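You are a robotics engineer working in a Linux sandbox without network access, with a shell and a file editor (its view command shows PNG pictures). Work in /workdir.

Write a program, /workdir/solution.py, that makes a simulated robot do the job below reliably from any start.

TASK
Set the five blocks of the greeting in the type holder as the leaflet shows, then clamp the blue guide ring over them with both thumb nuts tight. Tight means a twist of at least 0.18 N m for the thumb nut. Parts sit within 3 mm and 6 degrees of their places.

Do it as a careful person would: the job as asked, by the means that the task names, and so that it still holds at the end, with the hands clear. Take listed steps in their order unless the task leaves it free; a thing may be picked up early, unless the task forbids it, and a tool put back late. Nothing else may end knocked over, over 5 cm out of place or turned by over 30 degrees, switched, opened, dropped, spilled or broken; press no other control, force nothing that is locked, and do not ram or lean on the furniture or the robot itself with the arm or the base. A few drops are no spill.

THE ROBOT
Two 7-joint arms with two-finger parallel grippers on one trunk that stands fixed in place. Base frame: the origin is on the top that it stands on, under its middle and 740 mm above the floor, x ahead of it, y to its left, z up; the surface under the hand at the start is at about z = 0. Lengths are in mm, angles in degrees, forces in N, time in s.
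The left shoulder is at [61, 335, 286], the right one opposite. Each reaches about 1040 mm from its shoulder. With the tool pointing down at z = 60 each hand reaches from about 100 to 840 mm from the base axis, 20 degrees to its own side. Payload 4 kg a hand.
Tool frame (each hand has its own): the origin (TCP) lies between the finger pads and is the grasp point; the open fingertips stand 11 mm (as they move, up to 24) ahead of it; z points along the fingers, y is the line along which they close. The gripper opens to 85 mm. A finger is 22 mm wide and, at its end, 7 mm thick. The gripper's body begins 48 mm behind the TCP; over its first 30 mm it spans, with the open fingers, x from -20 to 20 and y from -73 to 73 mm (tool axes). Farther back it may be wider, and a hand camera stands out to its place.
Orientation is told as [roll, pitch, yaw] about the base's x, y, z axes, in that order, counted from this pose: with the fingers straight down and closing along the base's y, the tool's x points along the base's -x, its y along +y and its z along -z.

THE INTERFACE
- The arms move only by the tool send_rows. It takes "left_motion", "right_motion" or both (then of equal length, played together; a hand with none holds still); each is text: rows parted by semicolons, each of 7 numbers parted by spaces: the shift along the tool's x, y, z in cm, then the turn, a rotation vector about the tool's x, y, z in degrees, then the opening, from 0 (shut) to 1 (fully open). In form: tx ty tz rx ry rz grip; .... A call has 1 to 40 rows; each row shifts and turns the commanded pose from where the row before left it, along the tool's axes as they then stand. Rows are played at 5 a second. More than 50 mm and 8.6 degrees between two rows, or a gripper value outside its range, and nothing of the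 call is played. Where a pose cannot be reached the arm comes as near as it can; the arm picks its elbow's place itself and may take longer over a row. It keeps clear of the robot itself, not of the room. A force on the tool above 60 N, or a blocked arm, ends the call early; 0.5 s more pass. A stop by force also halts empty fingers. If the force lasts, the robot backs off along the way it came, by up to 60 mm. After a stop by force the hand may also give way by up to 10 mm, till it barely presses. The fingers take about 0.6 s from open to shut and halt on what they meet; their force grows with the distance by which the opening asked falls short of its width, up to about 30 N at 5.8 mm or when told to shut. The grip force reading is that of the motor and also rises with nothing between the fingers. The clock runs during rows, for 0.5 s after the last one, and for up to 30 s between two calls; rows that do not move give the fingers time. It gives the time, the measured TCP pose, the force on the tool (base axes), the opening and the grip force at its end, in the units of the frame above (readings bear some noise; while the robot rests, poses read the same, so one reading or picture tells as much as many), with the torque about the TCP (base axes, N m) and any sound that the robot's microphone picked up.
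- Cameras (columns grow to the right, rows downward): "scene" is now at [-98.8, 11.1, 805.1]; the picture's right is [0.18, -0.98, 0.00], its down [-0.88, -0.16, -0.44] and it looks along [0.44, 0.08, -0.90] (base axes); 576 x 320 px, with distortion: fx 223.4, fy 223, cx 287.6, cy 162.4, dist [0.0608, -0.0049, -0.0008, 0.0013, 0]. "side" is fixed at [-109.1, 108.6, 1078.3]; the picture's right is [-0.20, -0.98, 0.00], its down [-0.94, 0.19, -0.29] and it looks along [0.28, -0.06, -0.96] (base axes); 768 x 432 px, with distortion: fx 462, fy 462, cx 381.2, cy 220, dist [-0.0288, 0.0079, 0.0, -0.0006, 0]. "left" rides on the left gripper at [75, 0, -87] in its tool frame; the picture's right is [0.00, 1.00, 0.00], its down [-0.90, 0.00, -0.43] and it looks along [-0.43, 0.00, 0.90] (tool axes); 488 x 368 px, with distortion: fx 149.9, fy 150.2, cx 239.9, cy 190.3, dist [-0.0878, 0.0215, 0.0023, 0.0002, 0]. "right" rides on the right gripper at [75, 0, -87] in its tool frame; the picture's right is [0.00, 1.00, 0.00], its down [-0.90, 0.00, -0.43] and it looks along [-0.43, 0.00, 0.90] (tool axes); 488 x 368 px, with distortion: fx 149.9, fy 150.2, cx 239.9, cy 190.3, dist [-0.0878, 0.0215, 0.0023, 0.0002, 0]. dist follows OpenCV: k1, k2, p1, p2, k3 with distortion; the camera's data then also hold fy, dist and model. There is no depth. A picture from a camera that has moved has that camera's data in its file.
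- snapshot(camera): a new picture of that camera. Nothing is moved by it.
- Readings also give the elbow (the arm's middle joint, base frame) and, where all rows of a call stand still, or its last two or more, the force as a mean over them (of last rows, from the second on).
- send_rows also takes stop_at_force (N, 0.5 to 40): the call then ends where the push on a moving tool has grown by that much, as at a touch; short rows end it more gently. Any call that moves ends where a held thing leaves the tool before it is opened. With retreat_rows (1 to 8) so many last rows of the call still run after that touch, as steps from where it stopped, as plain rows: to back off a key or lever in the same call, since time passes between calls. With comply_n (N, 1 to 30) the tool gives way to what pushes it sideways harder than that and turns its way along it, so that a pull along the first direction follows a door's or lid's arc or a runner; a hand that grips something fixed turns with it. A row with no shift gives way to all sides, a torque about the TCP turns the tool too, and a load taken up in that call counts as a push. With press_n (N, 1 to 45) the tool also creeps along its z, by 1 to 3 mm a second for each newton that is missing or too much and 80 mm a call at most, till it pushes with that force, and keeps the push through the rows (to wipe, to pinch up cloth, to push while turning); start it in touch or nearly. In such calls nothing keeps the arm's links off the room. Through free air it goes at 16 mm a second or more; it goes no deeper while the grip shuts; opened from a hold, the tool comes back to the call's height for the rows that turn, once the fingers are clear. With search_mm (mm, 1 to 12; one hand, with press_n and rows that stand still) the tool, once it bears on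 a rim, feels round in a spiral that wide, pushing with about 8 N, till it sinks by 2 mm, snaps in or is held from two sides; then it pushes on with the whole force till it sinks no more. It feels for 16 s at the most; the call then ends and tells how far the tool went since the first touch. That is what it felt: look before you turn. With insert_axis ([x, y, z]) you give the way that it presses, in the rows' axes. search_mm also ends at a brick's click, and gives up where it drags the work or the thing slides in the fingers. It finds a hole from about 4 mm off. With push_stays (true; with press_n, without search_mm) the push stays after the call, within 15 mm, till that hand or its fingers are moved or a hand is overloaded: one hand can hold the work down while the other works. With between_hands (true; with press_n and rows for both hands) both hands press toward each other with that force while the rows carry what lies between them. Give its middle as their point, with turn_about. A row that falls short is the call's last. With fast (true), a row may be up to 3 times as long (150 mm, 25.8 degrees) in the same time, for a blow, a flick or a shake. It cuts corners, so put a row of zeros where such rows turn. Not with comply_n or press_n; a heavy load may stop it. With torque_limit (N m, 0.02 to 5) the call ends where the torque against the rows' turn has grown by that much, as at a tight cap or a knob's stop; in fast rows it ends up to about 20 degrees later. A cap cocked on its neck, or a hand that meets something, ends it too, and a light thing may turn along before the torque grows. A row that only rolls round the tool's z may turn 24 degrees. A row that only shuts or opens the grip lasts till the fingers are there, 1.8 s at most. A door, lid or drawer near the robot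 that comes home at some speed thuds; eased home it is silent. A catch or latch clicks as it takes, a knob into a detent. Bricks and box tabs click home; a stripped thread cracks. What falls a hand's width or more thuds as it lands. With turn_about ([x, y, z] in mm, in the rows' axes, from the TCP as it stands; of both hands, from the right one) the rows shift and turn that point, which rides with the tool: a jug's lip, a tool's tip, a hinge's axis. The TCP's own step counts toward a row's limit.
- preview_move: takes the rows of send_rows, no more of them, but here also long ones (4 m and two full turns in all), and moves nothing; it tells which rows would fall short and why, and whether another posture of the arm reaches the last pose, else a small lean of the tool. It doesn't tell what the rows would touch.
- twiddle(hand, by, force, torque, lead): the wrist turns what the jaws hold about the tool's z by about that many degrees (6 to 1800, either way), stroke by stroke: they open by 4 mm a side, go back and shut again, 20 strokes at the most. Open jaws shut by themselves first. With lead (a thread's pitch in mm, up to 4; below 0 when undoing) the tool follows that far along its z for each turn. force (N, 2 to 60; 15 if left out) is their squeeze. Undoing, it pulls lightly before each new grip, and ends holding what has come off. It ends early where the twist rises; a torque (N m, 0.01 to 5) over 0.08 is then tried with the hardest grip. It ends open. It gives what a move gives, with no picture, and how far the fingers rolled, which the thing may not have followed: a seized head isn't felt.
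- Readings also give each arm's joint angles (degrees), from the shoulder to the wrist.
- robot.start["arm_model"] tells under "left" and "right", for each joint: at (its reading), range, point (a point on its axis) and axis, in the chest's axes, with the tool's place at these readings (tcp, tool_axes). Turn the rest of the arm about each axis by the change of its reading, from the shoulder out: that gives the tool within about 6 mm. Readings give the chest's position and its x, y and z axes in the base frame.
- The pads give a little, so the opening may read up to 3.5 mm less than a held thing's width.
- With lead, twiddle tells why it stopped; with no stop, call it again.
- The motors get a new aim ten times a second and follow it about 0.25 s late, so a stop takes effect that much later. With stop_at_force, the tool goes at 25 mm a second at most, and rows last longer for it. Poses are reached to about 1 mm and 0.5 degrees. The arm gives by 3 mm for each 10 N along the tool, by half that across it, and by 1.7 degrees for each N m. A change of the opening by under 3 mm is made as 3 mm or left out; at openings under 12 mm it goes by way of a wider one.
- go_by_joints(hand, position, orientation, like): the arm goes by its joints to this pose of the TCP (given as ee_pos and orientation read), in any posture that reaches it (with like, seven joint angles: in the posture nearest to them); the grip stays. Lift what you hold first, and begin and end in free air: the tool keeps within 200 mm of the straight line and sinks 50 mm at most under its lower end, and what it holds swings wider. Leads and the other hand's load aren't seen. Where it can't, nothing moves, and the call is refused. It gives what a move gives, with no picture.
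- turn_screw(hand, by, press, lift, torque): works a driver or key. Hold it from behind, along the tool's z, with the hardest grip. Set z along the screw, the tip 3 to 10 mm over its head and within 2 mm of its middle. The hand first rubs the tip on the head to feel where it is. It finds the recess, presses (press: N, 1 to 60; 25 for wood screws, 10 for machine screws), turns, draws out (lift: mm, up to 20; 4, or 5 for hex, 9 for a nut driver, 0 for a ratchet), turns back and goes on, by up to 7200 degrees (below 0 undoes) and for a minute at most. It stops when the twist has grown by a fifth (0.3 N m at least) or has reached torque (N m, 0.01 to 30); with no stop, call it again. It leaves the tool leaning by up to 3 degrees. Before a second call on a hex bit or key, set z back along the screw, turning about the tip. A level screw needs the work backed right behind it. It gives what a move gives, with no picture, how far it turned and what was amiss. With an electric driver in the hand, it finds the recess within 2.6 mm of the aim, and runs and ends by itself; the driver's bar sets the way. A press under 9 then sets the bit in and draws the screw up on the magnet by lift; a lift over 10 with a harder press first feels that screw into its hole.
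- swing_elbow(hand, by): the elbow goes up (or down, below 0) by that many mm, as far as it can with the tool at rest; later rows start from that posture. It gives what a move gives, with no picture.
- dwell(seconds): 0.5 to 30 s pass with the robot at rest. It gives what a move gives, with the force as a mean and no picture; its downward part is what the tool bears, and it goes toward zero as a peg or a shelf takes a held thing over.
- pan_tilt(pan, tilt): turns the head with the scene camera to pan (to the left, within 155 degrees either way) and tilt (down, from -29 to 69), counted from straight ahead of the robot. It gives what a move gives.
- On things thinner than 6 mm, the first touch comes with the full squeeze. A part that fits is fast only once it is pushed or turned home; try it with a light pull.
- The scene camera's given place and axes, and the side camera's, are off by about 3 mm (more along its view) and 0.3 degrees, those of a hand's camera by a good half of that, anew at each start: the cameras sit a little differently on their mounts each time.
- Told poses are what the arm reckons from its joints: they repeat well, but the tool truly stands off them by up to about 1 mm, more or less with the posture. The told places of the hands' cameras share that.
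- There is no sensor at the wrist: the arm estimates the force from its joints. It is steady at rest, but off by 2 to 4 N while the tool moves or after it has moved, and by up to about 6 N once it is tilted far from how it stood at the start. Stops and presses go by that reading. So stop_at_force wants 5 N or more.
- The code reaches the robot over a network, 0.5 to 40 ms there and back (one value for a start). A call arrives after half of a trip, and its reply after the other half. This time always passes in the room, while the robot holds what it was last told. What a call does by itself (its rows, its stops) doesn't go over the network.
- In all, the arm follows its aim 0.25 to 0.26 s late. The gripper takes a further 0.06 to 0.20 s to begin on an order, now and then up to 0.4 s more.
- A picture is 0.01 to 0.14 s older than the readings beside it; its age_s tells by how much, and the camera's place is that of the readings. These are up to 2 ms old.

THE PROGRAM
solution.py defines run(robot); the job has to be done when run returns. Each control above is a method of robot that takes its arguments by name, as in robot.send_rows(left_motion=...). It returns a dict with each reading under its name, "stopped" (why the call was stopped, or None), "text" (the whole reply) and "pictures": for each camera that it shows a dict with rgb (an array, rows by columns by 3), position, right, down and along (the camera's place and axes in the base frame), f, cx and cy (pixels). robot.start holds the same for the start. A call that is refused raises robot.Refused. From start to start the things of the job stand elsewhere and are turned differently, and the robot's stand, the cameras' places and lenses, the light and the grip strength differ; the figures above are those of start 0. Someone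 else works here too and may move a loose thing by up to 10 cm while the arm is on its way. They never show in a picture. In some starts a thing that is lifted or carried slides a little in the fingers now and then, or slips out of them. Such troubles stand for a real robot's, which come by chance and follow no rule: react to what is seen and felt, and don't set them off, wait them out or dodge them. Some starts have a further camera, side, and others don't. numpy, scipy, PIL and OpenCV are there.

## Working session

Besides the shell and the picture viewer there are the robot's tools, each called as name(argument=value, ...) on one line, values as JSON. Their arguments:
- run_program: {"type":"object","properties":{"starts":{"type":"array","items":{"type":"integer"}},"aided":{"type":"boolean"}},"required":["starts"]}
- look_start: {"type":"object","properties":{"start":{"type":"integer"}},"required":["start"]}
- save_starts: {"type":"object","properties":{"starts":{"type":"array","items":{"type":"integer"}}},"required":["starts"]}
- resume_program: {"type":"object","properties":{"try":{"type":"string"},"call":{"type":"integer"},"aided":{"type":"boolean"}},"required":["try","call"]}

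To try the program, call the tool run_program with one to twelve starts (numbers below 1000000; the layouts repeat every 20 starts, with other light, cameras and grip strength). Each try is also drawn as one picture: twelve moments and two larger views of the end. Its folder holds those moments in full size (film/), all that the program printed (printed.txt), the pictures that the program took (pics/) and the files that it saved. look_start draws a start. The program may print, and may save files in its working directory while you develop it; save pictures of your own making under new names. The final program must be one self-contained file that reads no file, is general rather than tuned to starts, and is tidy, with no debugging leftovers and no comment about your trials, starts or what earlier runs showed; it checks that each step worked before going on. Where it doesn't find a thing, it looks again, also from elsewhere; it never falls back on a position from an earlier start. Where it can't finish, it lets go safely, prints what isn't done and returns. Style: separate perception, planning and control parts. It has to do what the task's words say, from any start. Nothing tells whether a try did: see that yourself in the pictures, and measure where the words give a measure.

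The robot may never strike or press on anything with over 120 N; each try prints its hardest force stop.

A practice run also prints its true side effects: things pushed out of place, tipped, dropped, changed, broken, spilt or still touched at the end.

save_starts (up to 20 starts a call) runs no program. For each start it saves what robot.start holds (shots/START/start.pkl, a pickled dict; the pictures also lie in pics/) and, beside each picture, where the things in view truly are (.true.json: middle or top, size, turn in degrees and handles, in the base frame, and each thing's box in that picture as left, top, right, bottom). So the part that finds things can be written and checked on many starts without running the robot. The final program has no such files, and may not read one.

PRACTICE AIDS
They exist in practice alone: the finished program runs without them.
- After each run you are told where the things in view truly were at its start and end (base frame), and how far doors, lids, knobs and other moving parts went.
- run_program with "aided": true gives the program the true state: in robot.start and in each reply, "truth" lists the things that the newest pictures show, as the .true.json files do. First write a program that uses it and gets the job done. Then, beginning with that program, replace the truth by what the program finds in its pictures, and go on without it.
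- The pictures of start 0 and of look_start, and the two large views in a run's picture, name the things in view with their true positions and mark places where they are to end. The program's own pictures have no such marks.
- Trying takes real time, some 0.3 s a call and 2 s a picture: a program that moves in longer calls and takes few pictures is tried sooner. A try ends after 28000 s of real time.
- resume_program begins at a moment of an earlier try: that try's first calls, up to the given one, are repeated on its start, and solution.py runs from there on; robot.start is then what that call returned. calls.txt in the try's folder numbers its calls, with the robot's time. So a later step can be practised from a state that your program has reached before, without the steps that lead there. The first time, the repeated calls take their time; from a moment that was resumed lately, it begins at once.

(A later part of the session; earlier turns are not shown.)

```bash
cd /workdir; cat src/e_world.py src/f_plan.py
```

```text
# ======================================================================================
# Perception: what is known to be where
# ======================================================================================

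CLOSE_RANGE = 235.0         # from farther than this a small thing is noted but not told apart
GOOD_MISFIT = 0.15
STANDING = np.array([30.0, 30.0, 0.02, 0.01, 0.01, 30.0])
NUT_STANDING = np.array([30.0, 30.0, 0.02, 0.01, 0.01, 0.01])
RING_FREEDOM = np.array([30.0, 30.0, 10.0, 3.0, 3.0, 30.0])
HALF_TURN = Pose.level((0, 0, 0), 180.0)


@dataclass(eq=False)
class Thing:
    kind: str               # a block's name, "nut", "ring", "rest", "holder" or "unknown"
    pose: Pose
    view: View = None       # the close view that the pose was last measured in
    radius: float = 0.0     # of an unknown thing
    sureness: float = 0.0   # that a block's print is read the right way up; of other things, that they are there
    placed: bool = False
    visits: int = 0


def fit_standing(view, kind, pose, mixed=(False, True)):
    return fit_part(view, kind, pose, NUT_STANDING if kind == "nut" else STANDING, mixed)


def reading_sureness(view, name, pose, misfit):
    """How much better a block fits this way round than the other; below zero if it fits worse."""
    return 2 * np.log(fit_standing(view, name, pose @ HALF_TURN, (True,))[1] / misfit)


def identify(view, island):
    """The upright block or nut that explains an island or a part of it, or None."""
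    found = []
    centre = view.on_level(island.pixels.mean(0), BLOCK_HEIGHT)
    for likeness, name, pose in glyph_guesses(view, centre, island.radius)[:2]:
        if likeness > 0.65:
            found.append((name, *fit_standing(view, name, pose)))
    brass = island.pixels[(view.masks["brass"][island.pixels[:, 1], island.pixels[:, 0]] > 0.5) | (island.radius < 20)]
    if len(brass) > 25:
        pose = Pose(view.on_level(brass.mean(0), NUT_HEIGHT - 3) - UP * (NUT_HEIGHT / 2 - 3))
        found.append(("nut", *fit_standing(view, "nut", pose, (False, False, True))))
    kind, pose, misfit = min(found, key=lambda f: f[2], default=(None, None, 1.0))
    note("identify", island.centre.round(), int(island.area), [(k, round(m, 3)) for k, _, m in found])  #dbg
    return (kind, pose, misfit) if misfit < GOOD_MISFIT else None


def is_close(view, point, extra=0.0):
    """Whether a hand's camera looks down on a point from near by."""
    sight = point - view.camera.p
    return view.tool is not None and np.linalg.norm(sight) < CLOSE_RANGE + extra and apart(point, view.camera.p) < extra - 1.15 * sight[2]


def on_floor(pose):
    return Pose.level(pose.p * [1, 1, 0], pose.yaw)


def is_gone(view, thing):
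    """Whether the picture shows bare table in the place of a small thing."""
    if np.linalg.norm(thing.pose.p - view.camera.p) > (400 if view.tool else 1400):
        return False
    spread = 5.0 if thing.kind != "unknown" and view.tool else 14.0
    points = thing.pose.p + np.array([(x, y, 0) for x in (-1, -0.5, 0, 0.5, 1) for y in (-1, -0.5, 0, 0.5, 1)]) * spread
    return view.mask_at("table", points).min() > 0.5


class World:
    """The things on the table, kept up to date by every picture that it is shown."""

    def __init__(self, leaflet):
        self.leaflet = leaflet
        self.things = []
        self.table = np.zeros(table_map(20.0).shape[:2], bool)

    def all(self, kind, placed=False):
        return [t for t in self.things if t.kind == kind and t.placed == placed]

    def one(self, kind, placed=False):
        return next(iter(self.all(kind, placed)), None)

    @property
    def holder(self):
        return self.one("holder")

    def forget(self, things):
        self.things = [t for t in self.things if t not in things]

    def replace(self, thing):
        self.forget(self.all(thing.kind))
        self.things.append(thing)

    def on_table(self, points, margin):
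        """Whether points lie well inside the hull of the table that has been seen, and not behind the leaflet's foot."""
        sides = ConvexHull(table_map(20.0)[self.table][:, :2]).equations
        along, behind, _ = np.moveaxis(self.leaflet.inverse()(points), -1, 0)
        inside = (np.asarray(points)[..., :2] @ sides[:, :2].T + sides[:, 2]).max(-1) < -margin
        return inside & ((behind < 0) | (np.abs(along) > LEAFLET_WIDTH / 2 + 0.6 * behind))

    def observe_table(self, view):
        self.table |= ndimage.binary_opening(view.mask_at("table", table_map(20.0)) > 0.9, np.ones((3, 3)))

    def observe(self, view, held=None):
        self.observe_table(view)
        if view.tool is not None:
            self.observe_leaflet(view)
        self.observe_holder(view)
        if held != "ring" and not self.one("ring", placed=True):
            self.observe_ring(view)
        self.observe_small_things(view)

    def observe_leaflet(self, view):
        def foot(eye):
            edges = Edges.line((15 - LEAFLET_WIDTH / 2, 0, 0), (LEAFLET_WIDTH / 2 - 15, 0, 0), (0, -1, 0), PAPER, 5.0)
            return edges.only(np.linalg.norm(edges.points - eye, axis=1) < 300)

        if len(foot(self.leaflet.inverse()(view.camera.p)).points) > 30:
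            fit = fit_edges([view], foot, self.leaflet, np.array([10.0, 10.0, 0.01, 0.01, 0.01, 1.0]))
            if fit.share > 0.7 and fit.count > 25:
                self.leaflet = fit.pose

    def fit_holder(self, view, pose):
        shape = partial(holder_shape, ringed=bool(self.one("ring", placed=True)))
        fit = fit_edges([view], shape, on_floor(pose), ON_TABLE, (9, 5, 3, 1.5, 1.5))
        note("holder fit", ps(fit.pose), round(fit.share, 2), fit.count, round(fit.spread))  #dbg
        return fit

    def observe_holder(self, view):
        holder = self.holder
        if holder and is_close(view, holder.pose.p, 30.0) and view.sees(holder.pose(PLATE_POINTS)).sum() > 2:
            fit = self.fit_holder(view, holder.pose)
            if fit.is_sure:
                self.move_holder(fit.pose, view)
            if fit.share > 0.6:
                return
            holder.view, holder.sureness = None, 0.0
        elif holder and view.mask_at("table", holder.pose(PLATE_POINTS)).mean() > 0.45:
            holder.view, holder.sureness = None, 0.0
        elif holder and holder.view:
            return
        for guess, score in guess_holder(view):
            fit = self.fit_holder(view, guess) if is_close(view, guess.p, 30.0) else None
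            sure = fit is not None and fit.is_sure
            if sure or score > max(1.33, holder.sureness if holder else 0.0):
                if holder is None:
                    self.things.append(Thing("holder", guess))
                self.move_holder(fit.pose if sure else guess, view if sure else None, score)
                return

    def move_holder(self, pose, view, sureness=0.0):
        """The holder keeps the way round that it had, and what is in it goes along."""
        holder = self.holder
        if abs(wrap(pose.yaw - holder.pose.yaw)) > 90:
            pose = pose @ HALF_TURN
        for thing in self.things:
            if thing.placed:
                thing.pose = pose @ holder.pose.inverse() @ thing.pose
        holder.pose, holder.view, holder.sureness, holder.visits = pose, view, sureness, 0

    def observe_ring(self, view):
        ring = self.one("ring")
        shown = ring is not None and view.sees(ring.pose(RING_POINTS)).mean() > 0.6
        if shown and view.mask_at("table", ring.pose(RING_POINTS)).mean() > 0.5:
            self.forget([ring])
            ring, shown = None, False
        guesses = [guess for guess in guess_ring(view, REST_TOP + RING_THICK) if self.on_table(guess.p, 30.0)]
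        for guess in ([ring.pose] if shown else []) + guesses:
            if is_close(view, guess.p, 30.0):
                fit = fit_edges([view], ring_shape, guess, RING_FREEDOM, (10, 6, 3, 1.5, 1.5))
                note("ring fit", ps(fit.pose), round(fit.share, 2), fit.count, round(fit.spread))  #dbg
                if fit.is_sure:
                    self.move_ring(fit.pose, view)
                    return
        if guesses and (ring is None or shown and apart(ring.pose.p, guesses[0].p) > 25):
            self.move_ring(guesses[0], None)

    def move_ring(self, pose, view):
        self.replace(Thing("ring", pose, view))
        if REST_TOP < pose.p[2] < REST_TOP + 2 * RING_THICK and pose.tilt < 4:
            self.replace(Thing("rest", on_floor(pose)))

    def observe_small_things(self, view):
        self.forget([t for t in self.things if not t.placed and t.kind in SMALL + ("unknown",) and is_gone(view, t)])
        known = [t.pose(corners(t.kind) * 1.15) for t in self.things if t.kind in SMALL and (t.placed or self.track(view, t))]
        for rest in self.all("rest"):
            known += [rest.pose(centre + CORNER_SIGNS * (half + 4)) for centre, half in REST_BARS]
        for _ in range(3):
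            count = len(known)
            for island in small_things(view, known):
                if not self.on_table(island.centre, 15.0) or not island.whole:
                    continue
                found = identify(view, island) if is_close(view, island.centre) else None
                if found:
                    known.append(self.add_part(view, *found).pose(corners(found[0]) * 1.15))
                elif view.tool is None or is_close(view, island.centre, 70.0):
                    self.add_unknown(view, island)
            if len(known) == count:
                break

    def track(self, view, thing):
        """Measure a known part anew where it was. Tells whether it is still there."""
        if not (is_close(view, thing.pose.p) and view.sees(thing.pose(corners(thing.kind)), 0.0).all()):
            return False
        pose, misfit = fit_standing(view, thing.kind, thing.pose)
        step = thing.pose.step_to(pose)
        note("track", thing.kind, step[[0, 1, 5]].round(1), round(misfit, 3))  #dbg
        if misfit > GOOD_MISFIT or np.linalg.norm(step[:3]) > 5 or abs(step[5]) > 6:
            return False
        self.update_part(view, thing, pose, misfit)
        return True

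    @staticmethod
    def update_part(view, thing, pose, misfit):
        thing.pose, thing.view = pose, view
        if thing.kind != "nut" and thing.sureness < 2:
            thing.sureness += reading_sureness(view, thing.kind, pose, misfit)
            note("sureness", thing.kind, round(thing.sureness, 2))  #dbg
            if thing.sureness < 0:
                thing.pose, thing.sureness = pose @ HALF_TURN, -thing.sureness

    def add_part(self, view, kind, pose, misfit):
        thing = Thing(kind, pose)
        self.update_part(view, thing, pose, misfit)
        reach = {"unknown": 8 + half_size(kind)[0], **dict.fromkeys(SMALL, 13.0)}
        self.forget([t for t in self.things if not t.placed and apart(t.pose.p, pose.p) < reach.get(t.kind, 0.0)])
        self.forget(self.all(kind) if kind != "nut" else [])
        self.things.append(thing)
        return thing

    def add_unknown(self, view, island):
        ring = self.one("ring")
        if ring and apart(ring.pose.p, island.centre) < 62 and not is_close(view, island.centre):
            return
        parts = view.shadow([t.pose(corners(t.kind) * 1.3) for t in self.things if t.kind in SMALL])
        if parts[island.pixels[:, 1], island.pixels[:, 0]].mean() > 0.6:
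            return
        thing = next((t for t in self.all("unknown") if apart(t.pose.p, island.centre) < 22), None)
        if thing is None:
            self.things.append(Thing("unknown", Pose(island.centre), radius=min(island.radius, 30.0), sureness=island.shore))
            return
        if is_close(view, island.centre):
            thing.pose, thing.radius = Pose(island.centre), min(island.radius, 30.0)
        thing.sureness += island.shore


# ======================================================================================
# Planning: where a hand can be
# ======================================================================================

UPPER_ARM, FOREARM = 420.8, 314.3
WRIST_LIMIT = 152.0         # of the wrist's turn; beyond it the arm has to swing its elbow out
SAFE_HEIGHT = 54.0          # everything on the table is lower than this


class Solid:
    """A box, or with rounding an upright cylinder, and the margin that is kept from it."""

    def __init__(self, pose, half, rounding=0.0, margin=2.5):
        self.pose, self.half, self.rounding, self.margin = pose, np.array(half, float), rounding, margin

    @staticmethod
    def rod(a, b, radius, margin=2.5):
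        a, b = np.array(a, float), np.array(b, float)
        length = np.linalg.norm(b - a)
        along = Rotation.align_vectors([b - a], [UP])[0].as_matrix()
        return Solid(Pose((a + b) / 2, along), (0, 0, length / 2), radius, margin)

    def distance(self, points):
        x, y, z = np.moveaxis(np.abs((points - self.pose.p) @ self.pose.R) - self.half, -1, 0)
        flat = np.hypot(np.maximum(x, 0), np.maximum(y, 0)) + np.minimum(np.maximum(x, y), 0) - self.rounding
        return np.hypot(np.maximum(flat, 0), np.maximum(z, 0)) + np.minimum(np.maximum(flat, z), 0) - self.margin


TABLE = Solid(Pose((0, 0, -100)), (3000, 3000, 100), margin=1.0)
ROBOT_SOLIDS = [Solid.rod((0, 0, 0), (0, 0, 60), 47), Solid(Pose((0, 0, 80)), (42, 22, 25)),
                Solid.rod((-5, 0, 100), (-120, 0, 700), 22), Solid.rod((-130, 0, 700), (-130, 0, 950), 120),
                *(Solid.rod((*axis, 0), (*axis, SHOULDER_Z + 55), 52, 6.0) for axis in ARM_AXIS.values())]


def room_solids(leaflet):
    """The leaflet, the wall behind it, and the parts of the robot that stand still."""
    half, top = LEAFLET_WIDTH / 2 + 8, LEAFLET_HEIGHT * np.array([0, LEAFLET_LEAN, 1])
    slope = Pose(top / 2, turn((-np.degrees(np.arctan(LEAFLET_LEAN)), 0, 0)))
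    return ROBOT_SOLIDS + [
        Solid(leaflet @ slope @ Pose((0, 35, 0)), (half, 35, np.linalg.norm(top) / 2), margin=7.0),
        Solid(leaflet @ Pose((0, (top[1] + LEAFLET_DEPTH) / 2, top[2] / 2)), (half, (LEAFLET_DEPTH - top[1]) / 2, top[2] / 2), margin=10.0),
        Solid(leaflet @ Pose((0, LEAFLET_DEPTH + 1000, 0)), (3000, 1000, 3000), margin=15.0)]


def thing_solids(thing):
    pose = thing.pose
    if thing.kind in BLOCK_LENGTH:
        return [Solid(pose, half_size(thing.kind))]
    if thing.kind == "nut":
        return [Solid(pose, (0, 0, NUT_HEIGHT / 2), NUT_RADIUS)]
    if thing.kind == "ring":
        middle = pose @ Pose(-UP * RING_THICK / 2)
        return [Solid(middle, (0, 0, RING_THICK / 2), RING_OUTER), Solid(middle, (TAB_END, TAB_WIDTH / 2, RING_THICK / 2))]
    if thing.kind == "rest":
        return [Solid(pose @ Pose(centre), half) for centre, half in REST_BARS]
    if thing.kind == "holder":
        plate = Solid(pose @ Pose(UP * PLATE_TOP / 2), (PLATE[0] / 2, PLATE[1] / 2, PLATE_TOP / 2), margin=1.5)
        return [plate] + [Solid(pose @ Pose((x, 0, top / 2)), (0, 0, top / 2), radius)
                          for x in (STUD_X, -STUD_X) for radius, top in ((COLLAR_RADIUS, COLLAR_TOP), (3.0, STUD_TOP))]
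    return [Solid(Pose((*pose.p[:2], 12.0)), (0, 0, 12.0), 0.8 * thing.radius)]


def solids(world, but=()):
    return [TABLE] + room_solids(world.leaflet) + [s for t in world.things if t not in but for s in thing_solids(t)]


@lru_cache(maxsize=None)
def hand_balls(opening):
    """Balls (x, y, z, radius) in the tool's frame that fill the hand."""
    half, tip = opening / 2, finger_reach(opening)
    finger = [(x, half + 3.5, tip - back, 3.5) for x in (-7.5, 0, 7.5) for back in (3.5, 11, 19, 27, 35)]
    finger += [(x, half + out, tip - back, 3.5) for x in (-7, 0, 7) for out, back in ((9, 9), (9, 16), (10.5, 23), (13, 30))]
    for x in (-7, 7):
        finger += [(x, half + 18, tip - 48, 12), (x, 35 + 0.3 * opening, -52, 13), (x, 45 + 0.18 * opening, -72 - 0.15 * opening, 14)]
    finger += [(0, 15, -68, 22), (60, 25, -152, 30)]
    body = [(0, 0, z, 44) for z in (-110, -150, -190, -230, -270, -310)] + [(82, 0, -100, 21), (52, 0, -113, 14)]
    return np.array(finger + [(x, -y, z, r) for x, y, z, r in finger] + body, float)


def outline_points(kind):
    """Points on the outside of a thing, in its own frame."""
    if kind == "ring":
        rim = [RING_OUTER * heading(a) for a in range(0, 360, 20)]
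        tabs = [(s * x, y, 0) for s in (1, -1) for x in (52, 63, TAB_END) for y in (-TAB_WIDTH / 2, 0, TAB_WIDTH / 2)]
        return np.array(rim + tabs) - UP * RING_THICK
    if kind == "holder":
        return Edges.rectangle(*PLATE, 7.0, BRIGHT, 0.0, 8.0).points
    return np.vstack([corners(kind) * [x, 1, 1] for x in (1.0, 0.5, 0.0)])


def posture(side, poses):
    """For tool poses, with the elbow up: the wrists, the elbows, how far the arm stretches and how far the wrist bends."""
    along = np.array([pose.R[:, 2] for pose in poses])
    wrists = np.array([pose.p for pose in poses]) - WRIST_TO_TCP * along
    shoulder = np.r_[ARM_AXIS[side], SHOULDER_Z]
    way = wrists - shoulder
    stretch, radius = np.linalg.norm(way, axis=1), np.hypot(way[:, 0], way[:, 1]) + 1e-9
    lift = np.arctan2(way[:, 2], radius) + np.arccos(np.clip((UPPER_ARM ** 2 + stretch ** 2 - FOREARM ** 2) / (2 * UPPER_ARM * stretch), -1, 1))
    elbows = shoulder + UPPER_ARM * np.c_[way[:, :2] * (np.cos(lift) / radius)[:, None], np.sin(lift)]
    bend = np.degrees(np.arccos(np.clip(((wrists - elbows) * along).sum(1) / FOREARM, -1, 1)))
    return wrists, elbows, stretch, bend


def in_reach(side, poses, spare=0.0):
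    wrists, _, stretch, bend = posture(side, poses)
    outside = np.linalg.norm(wrists[:, :2] - ARM_AXIS[side], axis=1) > 150
    return bool(np.all((stretch > 246 + spare) & (stretch < 724 - spare) & (bend < 112) & outside))


def clearances(side, poses, opening, obstacles, load=None):
    """For each pose and solid, the room between the solid and the hand, the forearm and the points of a load."""
    balls = hand_balls(round(opening))
    if load is not None:
        balls = np.vstack([balls, np.c_[load, np.ones(len(load))]])
    wrists, elbows, _, _ = posture(side, poses)
    points = np.concatenate([[pose(balls[:, :3]) for pose in poses], np.stack([elbows, (elbows + wrists) / 2], 1)], 1)
    radii = np.r_[balls[:, 3], 58.0, 45.0]
    return np.array([(solid.distance(points) - radii).min(1) for solid in obstacles]).T


def polar(side, pose):
    """A tool pose as the wrist's radius and azimuth about the arm's foot, the tool's height, the wrist's turn and the lean.
    The turn is about the last joint's angle: zero with the camera on the side away from the foot."""
    yaw, lean = pose.yaw_and_lean()
    way = (pose.p - WRIST_TO_TCP * pose.R[:, 2])[:2] - ARM_AXIS[side]
    return np.array([np.hypot(*way), bearing(way), pose.p[2], wrap(yaw + 180.0 - bearing(way)), lean[0], lean[1]])


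def from_polar(side, radius, azimuth, z, wrist, *lean):
    pose = Pose.tool((*ARM_AXIS[side], z), wrist + azimuth - 180.0, (*lean, 0.0))
    return pose.shifted(radius * heading(azimuth) + WRIST_TO_TCP * pose.R[:, 2] * [1, 1, 0])


def strain(side, pose):
    """How awkward a pose is for the arm; infinite if it is out of reach."""
    wrist = abs(polar(side, pose)[3])
    if wrist > WRIST_LIMIT or not in_reach(side, [pose], 4.0):
        return np.inf
    stretch = posture(side, [pose])[2][0]
    return (wrist / WRIST_LIMIT) ** 4 + 0.2 * wrist / WRIST_LIMIT + max(0.0, 280 - stretch, stretch - 680) / 60


def can_lower(side, pose, opening, obstacles, height=45.0):
    """Whether the hand can come straight down into this pose."""
    poses = [pose.shifted(UP * height * share) for share in (0.0, 0.2, 0.5, 1.0)]
    return in_reach(side, poses) and clearances(side, poses, opening, obstacles).min() > 0


def lowest_point(pose, opening, load=None):
    balls = hand_balls(round(opening))
    lowest = (pose(balls[:, :3])[:, 2] - balls[:, 3]).min()
    return lowest if load is None else min(lowest, pose(load)[:, 2].min())


def raised(pose, opening, height, load=None):
    """The pose, moved up or down till the lowest point of the hand and its load is at this height."""
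    return pose.shifted(UP * (height - lowest_point(pose, opening, load)))


# ======================================================================================
# Planning: ways from pose to pose
# ======================================================================================

def leg_size(a, b):
    """The number of rows that a leg between two polar places takes at full speed."""
    d = b - a
    tilt = np.hypot(d[4], d[5])
    length = np.linalg.norm([d[0], d[2], np.radians(d[1]) * max(a[0], b[0])]) + np.radians(tilt) * WRIST_TO_TCP
    return max(length / 44.0, (abs(d[1] + d[3]) + tilt) / 8.0, abs(d[1]) / 6.0, abs(d[3]) / 9.0)


def eased(size):
    """Shares of a leg, one for each row, that begin and end slowly."""
    count = int(np.ceil(size)) + 3
    speeds = np.minimum(np.minimum(np.arange(1, count + 1), np.arange(count, 0, -1)) / 3.0, 1.0)
    return np.cumsum(speeds) / speeds.sum()


def routes(side, start, wrist, goal, opening, obstacles, load=None):
    """Lists of poses that lead from start to goal clear of the obstacles, the shortest first."""
    a, b = polar(side, start), polar(side, goal)
    a[3] = wrist
    needed = np.minimum(clearances(side, [start, goal], opening, obstacles, load).min(0) - 1.0, 7.0)
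    tried = []
    for lift in (0.0, 25.0, 60.0, 130.0, 250.0):
        level = min(a[2], b[2]) + lift
        first, last = (np.r_[end[:2], max(end[2], level), end[3:]] for end in (a, b))
        tried.append((lift, [a, first, last, b]))
        for radius, share in itertools.product((a[0], b[0], 290.0, 380.0, 480.0, 600.0), (0.0, 0.5, 1.0)):
            via = np.r_[radius, (first + share * (last - first))[1:3]]
            tried.append((lift, [a, first, np.r_[via, a[3:]], np.r_[via, b[3:]], last, b]))
            tried.append((lift, [a, first, np.r_[radius, first[1:]], np.r_[radius, last[1:]], last, b]))
    legs = [(lift, [(p, q) for p, q in zip(stops, stops[1:]) if np.abs(q - p).max() > 0.01]) for lift, stops in tried]
    seen = set()
    for _, way in sorted(legs, key=lambda w: w[0] / 8 + sum(leg_size(*leg) + 2 for leg in w[1])):
        key = np.round(way).tobytes()
        if key in seen:
            continue
        seen.add(key)
        probes = [from_polar(side, *(p + s * (q - p))) for p, q in way for s in np.linspace(0, 1, int(3 * leg_size(p, q)) + 3)[1:]]
        if not probes:
            yield [goal]
        elif in_reach(side, probes, -6.0) and np.all(clearances(side, probes, opening, obstacles, load) > needed):
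            yield [from_polar(side, *(p + s * (q - p))) for p, q in way for s in eased(leg_size(p, q) * (1.0 if load is None else 1.5))]


def parking_poses(side, start, wrist, world):
    """Poses high up and drawn in, the farthest from the work first."""
    obstacles, work = room_solids(world.leaflet), world.leaflet((0, -200, 0))
    options = []
    for azimuth, turned in itertools.product(np.arange(-100.0, 101.0, 5.0), np.arange(-120.0, 121.0, 30.0)):
        pose = from_polar(side, 300.0, azimuth, 520.0, turned, *(15.0 * heading(azimuth - 90))[:2])
        cost = -min(apart(pose.p, work), 620.0) + 0.5 * abs(azimuth - polar(side, start)[1]) + 0.1 * abs(turned - wrist)
        options.append((cost, pose))
    return (pose for _, pose in sorted(options, key=lambda o: o[0]) if clearances(side, [pose], FULL_OPENING, obstacles).min() > 45)


def viewpoints(side, start, wrist, point, world, height=SAFE_HEIGHT, wanted=None):
    """Poses from which the hand's camera has a close, steep view of a point, the handiest first."""
    azimuth = bearing(point[:2] - ARM_AXIS[side])
    options = []
    for turned, back, lean, lift in itertools.product(np.arange(-135.0, 136.0, 22.5), (35.0, 70.0, 5.0, 110.0), (0, 15, -15, 30, -30), (0, 40, 90)):
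        pose = Pose.tool(point, turned + azimuth - 180.0, lean * heading(azimuth + 90))
        pose = raised(pose @ Pose((-back, 0, -height)), FULL_OPENING, height + lift)
        slant = abs(back - 45) / 40 + abs(lean) / 12 + lift / 25
        fancy = abs(turned - wrist) / 120 if wanted is None else abs(turned - wanted) / 12
        options.append((slant + fancy + apart(pose.p, start.p) / 400 + (abs(turned) / WRIST_LIMIT) ** 4, pose))
    obstacles = solids(world)
    for _, pose in sorted(options, key=lambda o: o[0]):
        sight = np.linspace(pose(CAMERA_AT), point, 12)[:8]
        if strain(side, pose) < np.inf and clearances(side, [pose], FULL_OPENING, obstacles).min() > 6 \
                and all(solid.distance(sight).min() > 35 for solid in ROBOT_SOLIDS):
            yield pose
```

```bash
cd /workdir; cat src/g_grasp.py src/m_arm.py
```

```text
# ======================================================================================
# Planning: grasps, and the moves that bring a thing to its seat
# ======================================================================================

LEANS = (0.0, 12.0, -12.0, 24.0, -24.0, 36.0, -36.0)
WEDGE = 12.0                # the tilt with which the last block is worked in between the others
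TOP_GRIP = 4.7              # the fingers are thin over this length, and thicker behind it
FINGER_HALF = 11.0


@dataclass
class Grasp:
    tool: Pose              # in the frame of the thing
    width: float
    opening: float          # on the way to the thing
    release: float          # on the way from it
    effort: float


@dataclass
class Move:
    side: str
    grasp: Grasp
    target: Pose            # of the thing: its seat, or a free spot on the way there
    final: bool


def grasps_at(tips, yaw, width, lean=0.0, effort=0.0, gaps=(7.0, 3.5)):
    """Grasps that lean about the closing line, with the lower corners of the fingertips at the height of a point."""
    lift = FINGER_HALF * abs(np.sin(np.radians(lean)))
    tool = Pose.tool(tips + UP * lift, yaw) @ Pose(R=turn((0, lean, 0))) @ Pose(-UP * finger_reach(width))
    return [Grasp(tool, width, width + 2 * gap, width + 5.0, effort + abs(lean) / 30 + (gaps[0] - gap) / 8) for gap in gaps]


def ring_grasps(angles, leans):
    """By the wall, so that the ring stays round."""
    return [grasp for angle in angles for flip in (90, -90) for lean in leans
            for grasp in grasps_at(39.1 * heading(angle) - UP * TOP_GRIP, angle + flip, 11.2, lean, abs(wrap(angle - 90, 180)) / 60, (5.5,))]


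def seating_grasps(kind):
    """The grasps in which a thing can be put into its seat. Beside a row of blocks only the fingers' thin ends have room."""
    if kind == "ring":
        return ring_grasps((90, 270), LEANS[:5])
    if kind == "nut":
        return [grasp for yaw in range(0, 360, 15) for grasp in grasps_at(UP * (4 - NUT_HEIGHT / 2), yaw, 2 * NUT_RADIUS)]
    if kind == "lovely":
        return [grasp for yaw in (90, 270) for grasp in grasps_at(UP * (BLOCK_HEIGHT / 2 - TOP_GRIP), yaw, BLOCK_LENGTH[kind])]
    depths = (11.0, TOP_GRIP) if SLOTS[kind][1] > 0 else (TOP_GRIP,)
    return [grasp for yaw in (0, 180) for depth in depths
            for grasp in grasps_at(UP * (BLOCK_HEIGHT / 2 - depth), yaw, BLOCK_WIDTH, effort=(depths[0] - depth) / 10)]


def carrying_grasps(kind):
    """The grasps in which a thing can be set down elsewhere on the table."""
    if kind == "ring":
        return ring_grasps((90, 270, 65, 115, 245, 295, 40, 140, 220, 320), LEANS[:5])
    if kind == "holder":
        return [grasp for y in (33.7, -33.7) for yaw in (0, 180) for lean in LEANS[:5]
                for grasp in grasps_at(np.array([0, y, POCKET_FLOOR + 1.5]), yaw, 24.4, lean, gaps=(7.5,))]
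    tips = UP * (3.0 - half_size(kind)[2])
    if kind == "nut":
        return [grasp for yaw in range(0, 360, 30) for lean in LEANS for grasp in grasps_at(tips, yaw, 2 * NUT_RADIUS, lean)]
    return [grasp for yaw, width in ((0, BLOCK_WIDTH), (90, BLOCK_LENGTH[kind])) for flip in (0, 180) for lean in LEANS
            for up in (4, 15) for grasp in grasps_at(tips + UP * up, yaw + flip, width, lean, yaw / 300 + up / 20)]


def seats(kind, world):
    """Poses in the holder's frame in which a thing is where it belongs."""
    if kind in SLOTS:
        return [Pose((*SLOTS[kind], POCKET_FLOOR + BLOCK_HEIGHT / 2))]
    if kind == "ring":
        return [Pose.level(UP * (COLLAR_TOP + RING_THICK), yaw) for yaw in (0, 180)]
    taken = [world.holder.pose.inverse()(nut.pose.p)[0] for nut in world.all("nut", placed=True)]
    studs = [x for x in (STUD_X, -STUD_X) if all(x * other < 0 for other in taken)]
    return [Pose.level((x, 0, COLLAR_TOP + RING_THICK + NUT_HEIGHT / 2), yaw) for x in studs for yaw in range(0, 360, 45)]


def wedged(seat, sign, share=1.0):
    """The last block's pose, tilted so that its foot leads with the edge on the side of that sign."""
    edge = Pose((0, sign * BLOCK_WIDTH / 2, -BLOCK_HEIGHT / 2))
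    return seat @ edge @ Pose(R=turn((-sign * share * WEDGE, 0, 0))) @ edge.inverse()


def wedge_sides(side, seat, grasp, obstacles):
    """The sides to which the hand can tilt the last block, the easier first."""
    tools = {sign: wedged(seat.shifted(UP * BLOCK_HEIGHT), sign) @ grasp.tool for sign in (1, -1)}
    return sorted((sign for sign, tool in tools.items() if strain(side, tool) < np.inf and can_lower(side, tool, grasp.width, obstacles, 20.0)),
                  key=lambda sign: strain(side, tools[sign]))


def seat_strain(side, kind, tool):
    """A nut is begun with the wrist in the middle of its range."""
    return strain(side, tool) + (np.inf if kind == "nut" and abs(polar(side, tool)[3]) > 50 else 0.0)


def can_seat(side, kind, seat, grasp, obstacles):
    tool = seat @ grasp.tool
    if seat_strain(side, kind, tool) == np.inf or not can_lower(side, tool, grasp.release, obstacles):
        return False
    if kind == "nut":
        sweep = [tool @ Pose.level((0, 0, 0), angle) for angle in range(0, 360, 30)]
        return clearances(side, sweep, 40.0, [solid for solid in obstacles if solid not in ROBOT_SOLIDS]).min() > 0
    return kind != "lovely" or bool(wedge_sides(side, seat, grasp, obstacles))


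def round_holder(world, but=()):
    """The obstacles to a hand that works in the holder."""
    return solids(world, [t for t in world.things if t.placed or t.kind == "holder" or t in but])


def takes(side, pose, grasps, obstacles):
    """(cost, grasp) of the grasps in which a hand can take a thing that lies so, the easiest first."""
    for cost, grasp in sorted(((strain(side, pose @ grasp.tool) + grasp.effort, grasp) for grasp in grasps), key=lambda o: o[0]):
        if cost < np.inf and can_lower(side, pose @ grasp.tool, grasp.opening, obstacles):
            yield cost, grasp


def direct_move(side, thing, pose, world, holder=None):
    """The move that brings a thing from this pose straight into its seat, or None."""
    obstacles, round_it = solids(world, [thing]), round_holder(world, [thing])
    targets = [(holder or world.holder.pose) @ seat for seat in seats(thing.kind, world)]
    options = []
    for cost, grasp in itertools.islice(takes(side, pose, seating_grasps(thing.kind), obstacles), 6):
        options += [(cost + seat_strain(side, thing.kind, target @ grasp.tool), grasp, target) for target in targets]
    for cost, grasp, target in sorted(options, key=lambda o: o[0]):
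        if cost < np.inf and can_seat(side, thing.kind, target, grasp, round_it):
            return Move(side, grasp, target, True)
    return None


def is_free(world, kind, pose, obstacles, room):
    points = pose(outline_points(kind))
    return world.on_table(points, 40.0).all() and all(solid.distance(points).min() > room for solid in obstacles if solid is not TABLE)


def free_spots(kind, near, side, world, obstacles):
    """Places on the table that suit an arm and have room all round, the nearest to a point first."""
    height, size = (RING_THICK, TAB_END) if kind == "ring" else (half_size(kind)[2], half_size(kind)[0])
    spots = table_map(20.0)[ndimage.binary_erosion(world.table)] + UP * height
    radius = np.linalg.norm(spots[:, :2] - ARM_AXIS[side], axis=1)
    room = np.min([solid.distance(spots) for solid in obstacles if solid is not TABLE], 0) - size
    cost = np.linalg.norm(spots - near, axis=1) + 3 * np.maximum(np.abs(radius - 470) - 160, 0) + 3 * np.maximum(40 - room, 0)
    good = (radius > 260) & (radius < 700) & (room > 15) & world.on_table(spots, 50.0 + size)
    return spots[good][np.argsort(cost[good])]


def relay_move(side, main, thing, world):
    """A move to a free spot from which the main arm can bring the thing straight into its seat, or None."""
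    obstacles = solids(world, [thing])
    options = list(itertools.islice(takes(side, thing.pose, carrying_grasps(thing.kind), obstacles), 4))
    spots = [spot for spot in free_spots(thing.kind, (thing.pose.p + world.holder.pose.p) / 2, main, world, obstacles)
             if 200 < apart(spot, ARM_AXIS[side]) < 760]
    for spot in spots[:60:2] if options else ():
        targets = [Pose.level(spot, thing.pose.yaw + turned) for turned in range(0, 360, 30)]
        pairs = [(cost + strain(side, target @ grasp.tool) + abs(wrap(target.yaw - thing.pose.yaw)) / 400, grasp, target)
                 for cost, grasp in options for target in targets]
        for cost, grasp, target in sorted(pairs, key=lambda o: o[0])[:12]:
            if cost < np.inf and can_lower(side, target @ grasp.tool, grasp.opening, obstacles) and direct_move(main, thing, target, world):
                return Move(side, grasp, target, False)
    return None


def other(side):
    return "left" if side == "right" else "right"


def next_move(main, thing, world):
    return (direct_move(main, thing, thing.pose, world) or relay_move(main, main, thing, world)
            or relay_move(other(main), main, thing, world))


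def drop_off(side, kind, grasp, near, world):
    """Poses on the table in which a held thing can be set down."""
    obstacles = solids(world)
    for spot in free_spots(kind, near, side, world, obstacles)[::3]:
        targets = sorted((Pose.level(spot, yaw) for yaw in range(0, 360, 30)), key=lambda t: strain(side, t @ grasp.tool))
        for target in targets[:3]:
            if strain(side, target @ grasp.tool) < np.inf and can_lower(side, target @ grasp.tool, grasp.opening, obstacles):
                yield target


def is_workable(side, holder, world):
    """Whether an arm can put all that is still to come into a holder that stands so."""
    obstacles = [TABLE] + room_solids(world.leaflet)
    studs = [holder((x, 0, 55.0)) for x in (STUD_X, -STUD_X)]
    if not in_reach(side, [Pose.tool(stud, 0.0) for stud in studs], 12.0):
        return False
    for kind in (*SLOTS, "ring", "nut"):
        if kind != "nut" and world.one(kind, placed=True):
            continue
        grasps = seating_grasps(kind)
        for _, alike in itertools.groupby(seats(kind, world), key=lambda seat: seat.p[0]):
            if not any(can_seat(side, kind, holder @ seat, grasp, obstacles) for seat in alike for grasp in grasps):
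                return False
    return True


def holder_slide(side, main, world):
    """The shortest straight slide of the holder to where the main arm can work in it, or None."""
    holder, obstacles = world.holder, round_holder(world)
    options = list(takes(side, holder.pose, carrying_grasps("holder"), obstacles))
    for distance, turned, direction in itertools.product((15, 30, 45, 65, 90, 120, 160), (0, 20, -20), range(0, 360, 20)) if options else ():
        way = [holder.pose.nudged(share * np.r_[distance * heading(direction), 0, 0, turned]) for share in np.linspace(0.2, 1, 5)]
        short = way[-1].shifted(-8 * heading(direction))
        if all(is_free(world, "holder", pose, obstacles, 3.0) for pose in way) and is_workable(main, way[-1], world) and is_workable(main, short, world):
            for _, grasp in options:
                if all(strain(side, pose @ grasp.tool) < np.inf and can_lower(side, pose @ grasp.tool, grasp.opening, obstacles) for pose in way):
                    return Move(side, grasp, way[-1], False)
    return None


def burden(side, holder, world):
    """A rough count of the extra moves that the job takes with this arm as the main one."""
    total = 0.0 if is_workable(side, holder, world) else 3.5
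    for thing in world.things:
        if thing.kind in SMALL + ("ring",) and not thing.placed and not direct_move(side, thing, thing.pose, world, holder):
            reached = any(takes(side, thing.pose, carrying_grasps(thing.kind), solids(world, [thing])))
            total += (1.0 if reached else 3.0) * (3.0 if thing.kind == "ring" else 1.0)
    return total + abs(apart(holder.p, ARM_AXIS[side]) - 450) / 200


# ======================================================================================
# Control: one arm
# ======================================================================================

TOUCH_FORCE = 5.0
MAX_ROWS = 40


class Setback(Exception):
    """A step has not worked; it can be begun again."""


class GiveUp(Exception):
    """The job cannot be finished."""


@dataclass
class Load:
    kind: str
    grasp: Grasp
    hold: Pose              # the thing in the tool's frame


class Arm:
    """Moves one hand, and keeps track of the pose that it is told (aim) and the one that it has (pose)."""

    def __init__(self, robot, side):
        self.robot, self.side = robot, side
        self.read(robot.start)
        self.aim = self.pose
        self.asked_opening = FULL_OPENING
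        self.camera_to_tool = View(robot.start["pictures"][side]).told.inverse() @ self.pose
        self.mount = None
        self.load = None
        self.parked = False

    def read(self, reply):
        def reading(name):
            return np.array(reply[f"{self.side}_{name}"], float)

        self.pose = Pose(reading("ee_pos"), Rotation.from_euler("xyz", reading("orientation"), degrees=True).as_matrix() @ TOOL_DOWN)
        self.opening = float(reading("grip_width"))
        self.elbow, self.last_joint = reading("elbow"), reading("joint angles")[6]
        self.stopped = reply["stopped"] or ""
        self.reply = reply  #dbg

    @property
    def wrist(self):
        """The wrist's turn, counted on from the real angle of the last joint."""
        joint = self.last_joint * (1 if self.side == "right" else -1)
        return joint + wrap(polar(self.side, self.aim)[3] - joint)

    @property
    def load_points(self):
        return self.load.hold(outline_points(self.load.kind)) if self.load else None

    def solids(self):
        wrist = self.pose((0, 0, -WRIST_TO_TCP))
        return [Solid.rod((*ARM_AXIS[self.side], SHOULDER_Z), self.elbow, 60), Solid.rod(self.elbow, wrist, 55),
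                Solid.rod(wrist, self.pose((0, 0, 25)), 85)]

    def snapshot(self):
        view = View(self.robot.snapshot(camera=self.side)["pictures"][self.side], opening=self.opening)
        view.tool = view.told @ self.camera_to_tool
        return view if self.mount is None else view.remount(self.mount)

    def motion(self, poses):
        steps = (a.inverse() @ b for a, b in zip([self.aim, *poses], poses))
        rows = (" ".join(f"{v:.4f}" for v in (*step.p / 10, *turn_vector(step.R), self.asked_opening / FULL_OPENING)) for step in steps)
        return {self.side + "_motion": ";".join(rows)}

    def can_follow(self, poses):
        stride = -(-len(poses) // MAX_ROWS)
        try:
            text = self.robot.preview_move(**self.motion(poses[::-stride][::-1]))["text"]
        except self.robot.Refused:
            return False
        if "fall short" in text: note("preview", text[:300])  #dbg
        return "fall short" not in text

    def follow(self, poses, **options):
        """Go through the poses, one row each. Tells whether the last was reached without a touch."""
        self.parked = False
        for first in range(0, len(poses), MAX_ROWS):
            part, begin = poses[first:first + MAX_ROWS], self.aim
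            self.read(self.robot.send_rows(**self.motion(part), **options))
            self.aim = part[-1]
            if self.stopped:
                self.take_stop(begin)
                return False
            miss = self.aim.step_to(self.pose)
            if np.linalg.norm(miss[:3]) > 12 or np.linalg.norm(miss[3:]) > 5:
                self.aim = self.pose
                raise Setback("the arm fell short")
        return True

    def take_stop(self, begin):
        """Find the aim after a stop. Anything but a touch that was asked for is a setback."""
        way = self.aim.p - begin.p
        if "row's line" in self.stopped and np.linalg.norm(way) > 0.01:
            self.aim = self.aim.shifted(way * (way @ (self.pose.p - self.aim.p)) / (way @ way))
            return
        self.aim = self.pose
        raise Setback(self.stopped)

    def steps(self, start, goal, step, angle=6.0):
        way = start.step_to(goal)
        count = max(1, int(np.ceil(max(np.linalg.norm(way[:3]) / step, np.linalg.norm(way[3:]) / angle))))
        return [start.nudged(way * (i + 1) / count) for i in range(count)]

    def through(self, *goals, step=12.0, angle=6.0):
        """Straight from goal to goal."""
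        poses = [pose for a, b in zip([self.aim, *goals], goals) for pose in self.steps(a, b, step, angle)]
        self.follow(poses + poses[-1:])

    def rise(self, by, step=12.0):
        self.through(self.aim.shifted(UP * by), step=step)

    def lower(self, by, slow=8.0, force=TOUCH_FORCE):
        """Straight down, the last part slowly, till something is felt. Tells whether it was.
        The force reading is coarse, so only a stop that comes again at the same height counts."""
        goal, last = self.aim.shifted(-UP * by), np.inf
        while self.aim.p[2] > goal.p[2] + 0.3:
            brake = goal.shifted(UP * min(slow, self.aim.p[2] - goal.p[2]))
            poses = self.steps(self.aim, brake, 5.0) + self.steps(brake, goal, 1.5)
            if self.follow(poses, stop_at_force=force):
                return False
            if last - self.pose.p[2] < 0.8:
                return True
            last = self.pose.p[2]
        return True

    def settle(self, goal, tolerance=0.4, tries=3):
        """Come down onto a pose from just above it, and again till the reading agrees with it."""
        self.through(goal.shifted(UP * 4), goal)
        for _ in range(tries - 1):
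            miss = self.pose.step_to(goal)
            if np.hypot(*miss[:2]) < tolerance and abs(miss[5]) < 0.7 * tolerance:
                break
            aim = self.aim.nudged(0.7 * miss)
            self.through(aim.shifted(UP * 4), aim)
        note("settle", self.pose.step_to(goal).round(2))  #dbg

    def grip(self, opening):
        self.asked_opening = float(np.clip(opening, 0, FULL_OPENING))
        self.follow([self.aim] * 2)

    def travel(self, goal, obstacles):
        """Go to a pose on a way that is clear of the obstacles. Tells whether there was one."""
        for _ in range(2):
            self.trust_reading()
            ways = routes(self.side, self.aim, self.wrist, goal, self.opening, obstacles, self.load_points)
            poses = next(filter(self.can_follow, itertools.islice(ways, 5)), None)
            if poses is None:
                note("no way to", ps(goal))  #dbg
                return False
            self.follow(poses + poses[-1:])
            if np.linalg.norm(self.pose.p - goal.p) < 2.5:
                break
        self.raise_elbow()
        return True

    def trust_reading(self):
        """In free air the hand is where it is told to be; what stops have left uncertain ends here."""
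        miss = self.aim.step_to(self.pose)
        if np.linalg.norm(miss[:3]) > 1.6 or np.linalg.norm(miss[3:]) > 0.8:
            self.aim = self.pose

    def raise_elbow(self):
        upright = posture(self.side, [self.pose])[1][0]
        if np.linalg.norm(upright - self.elbow) > 110 and upright[2] - self.elbow[2] > 12:
            self.read(self.robot.swing_elbow(hand=self.side, by=float(upright[2] - self.elbow[2])))
            note("elbow", upright.round(), self.elbow)  #dbg
            self.trust_reading()
```

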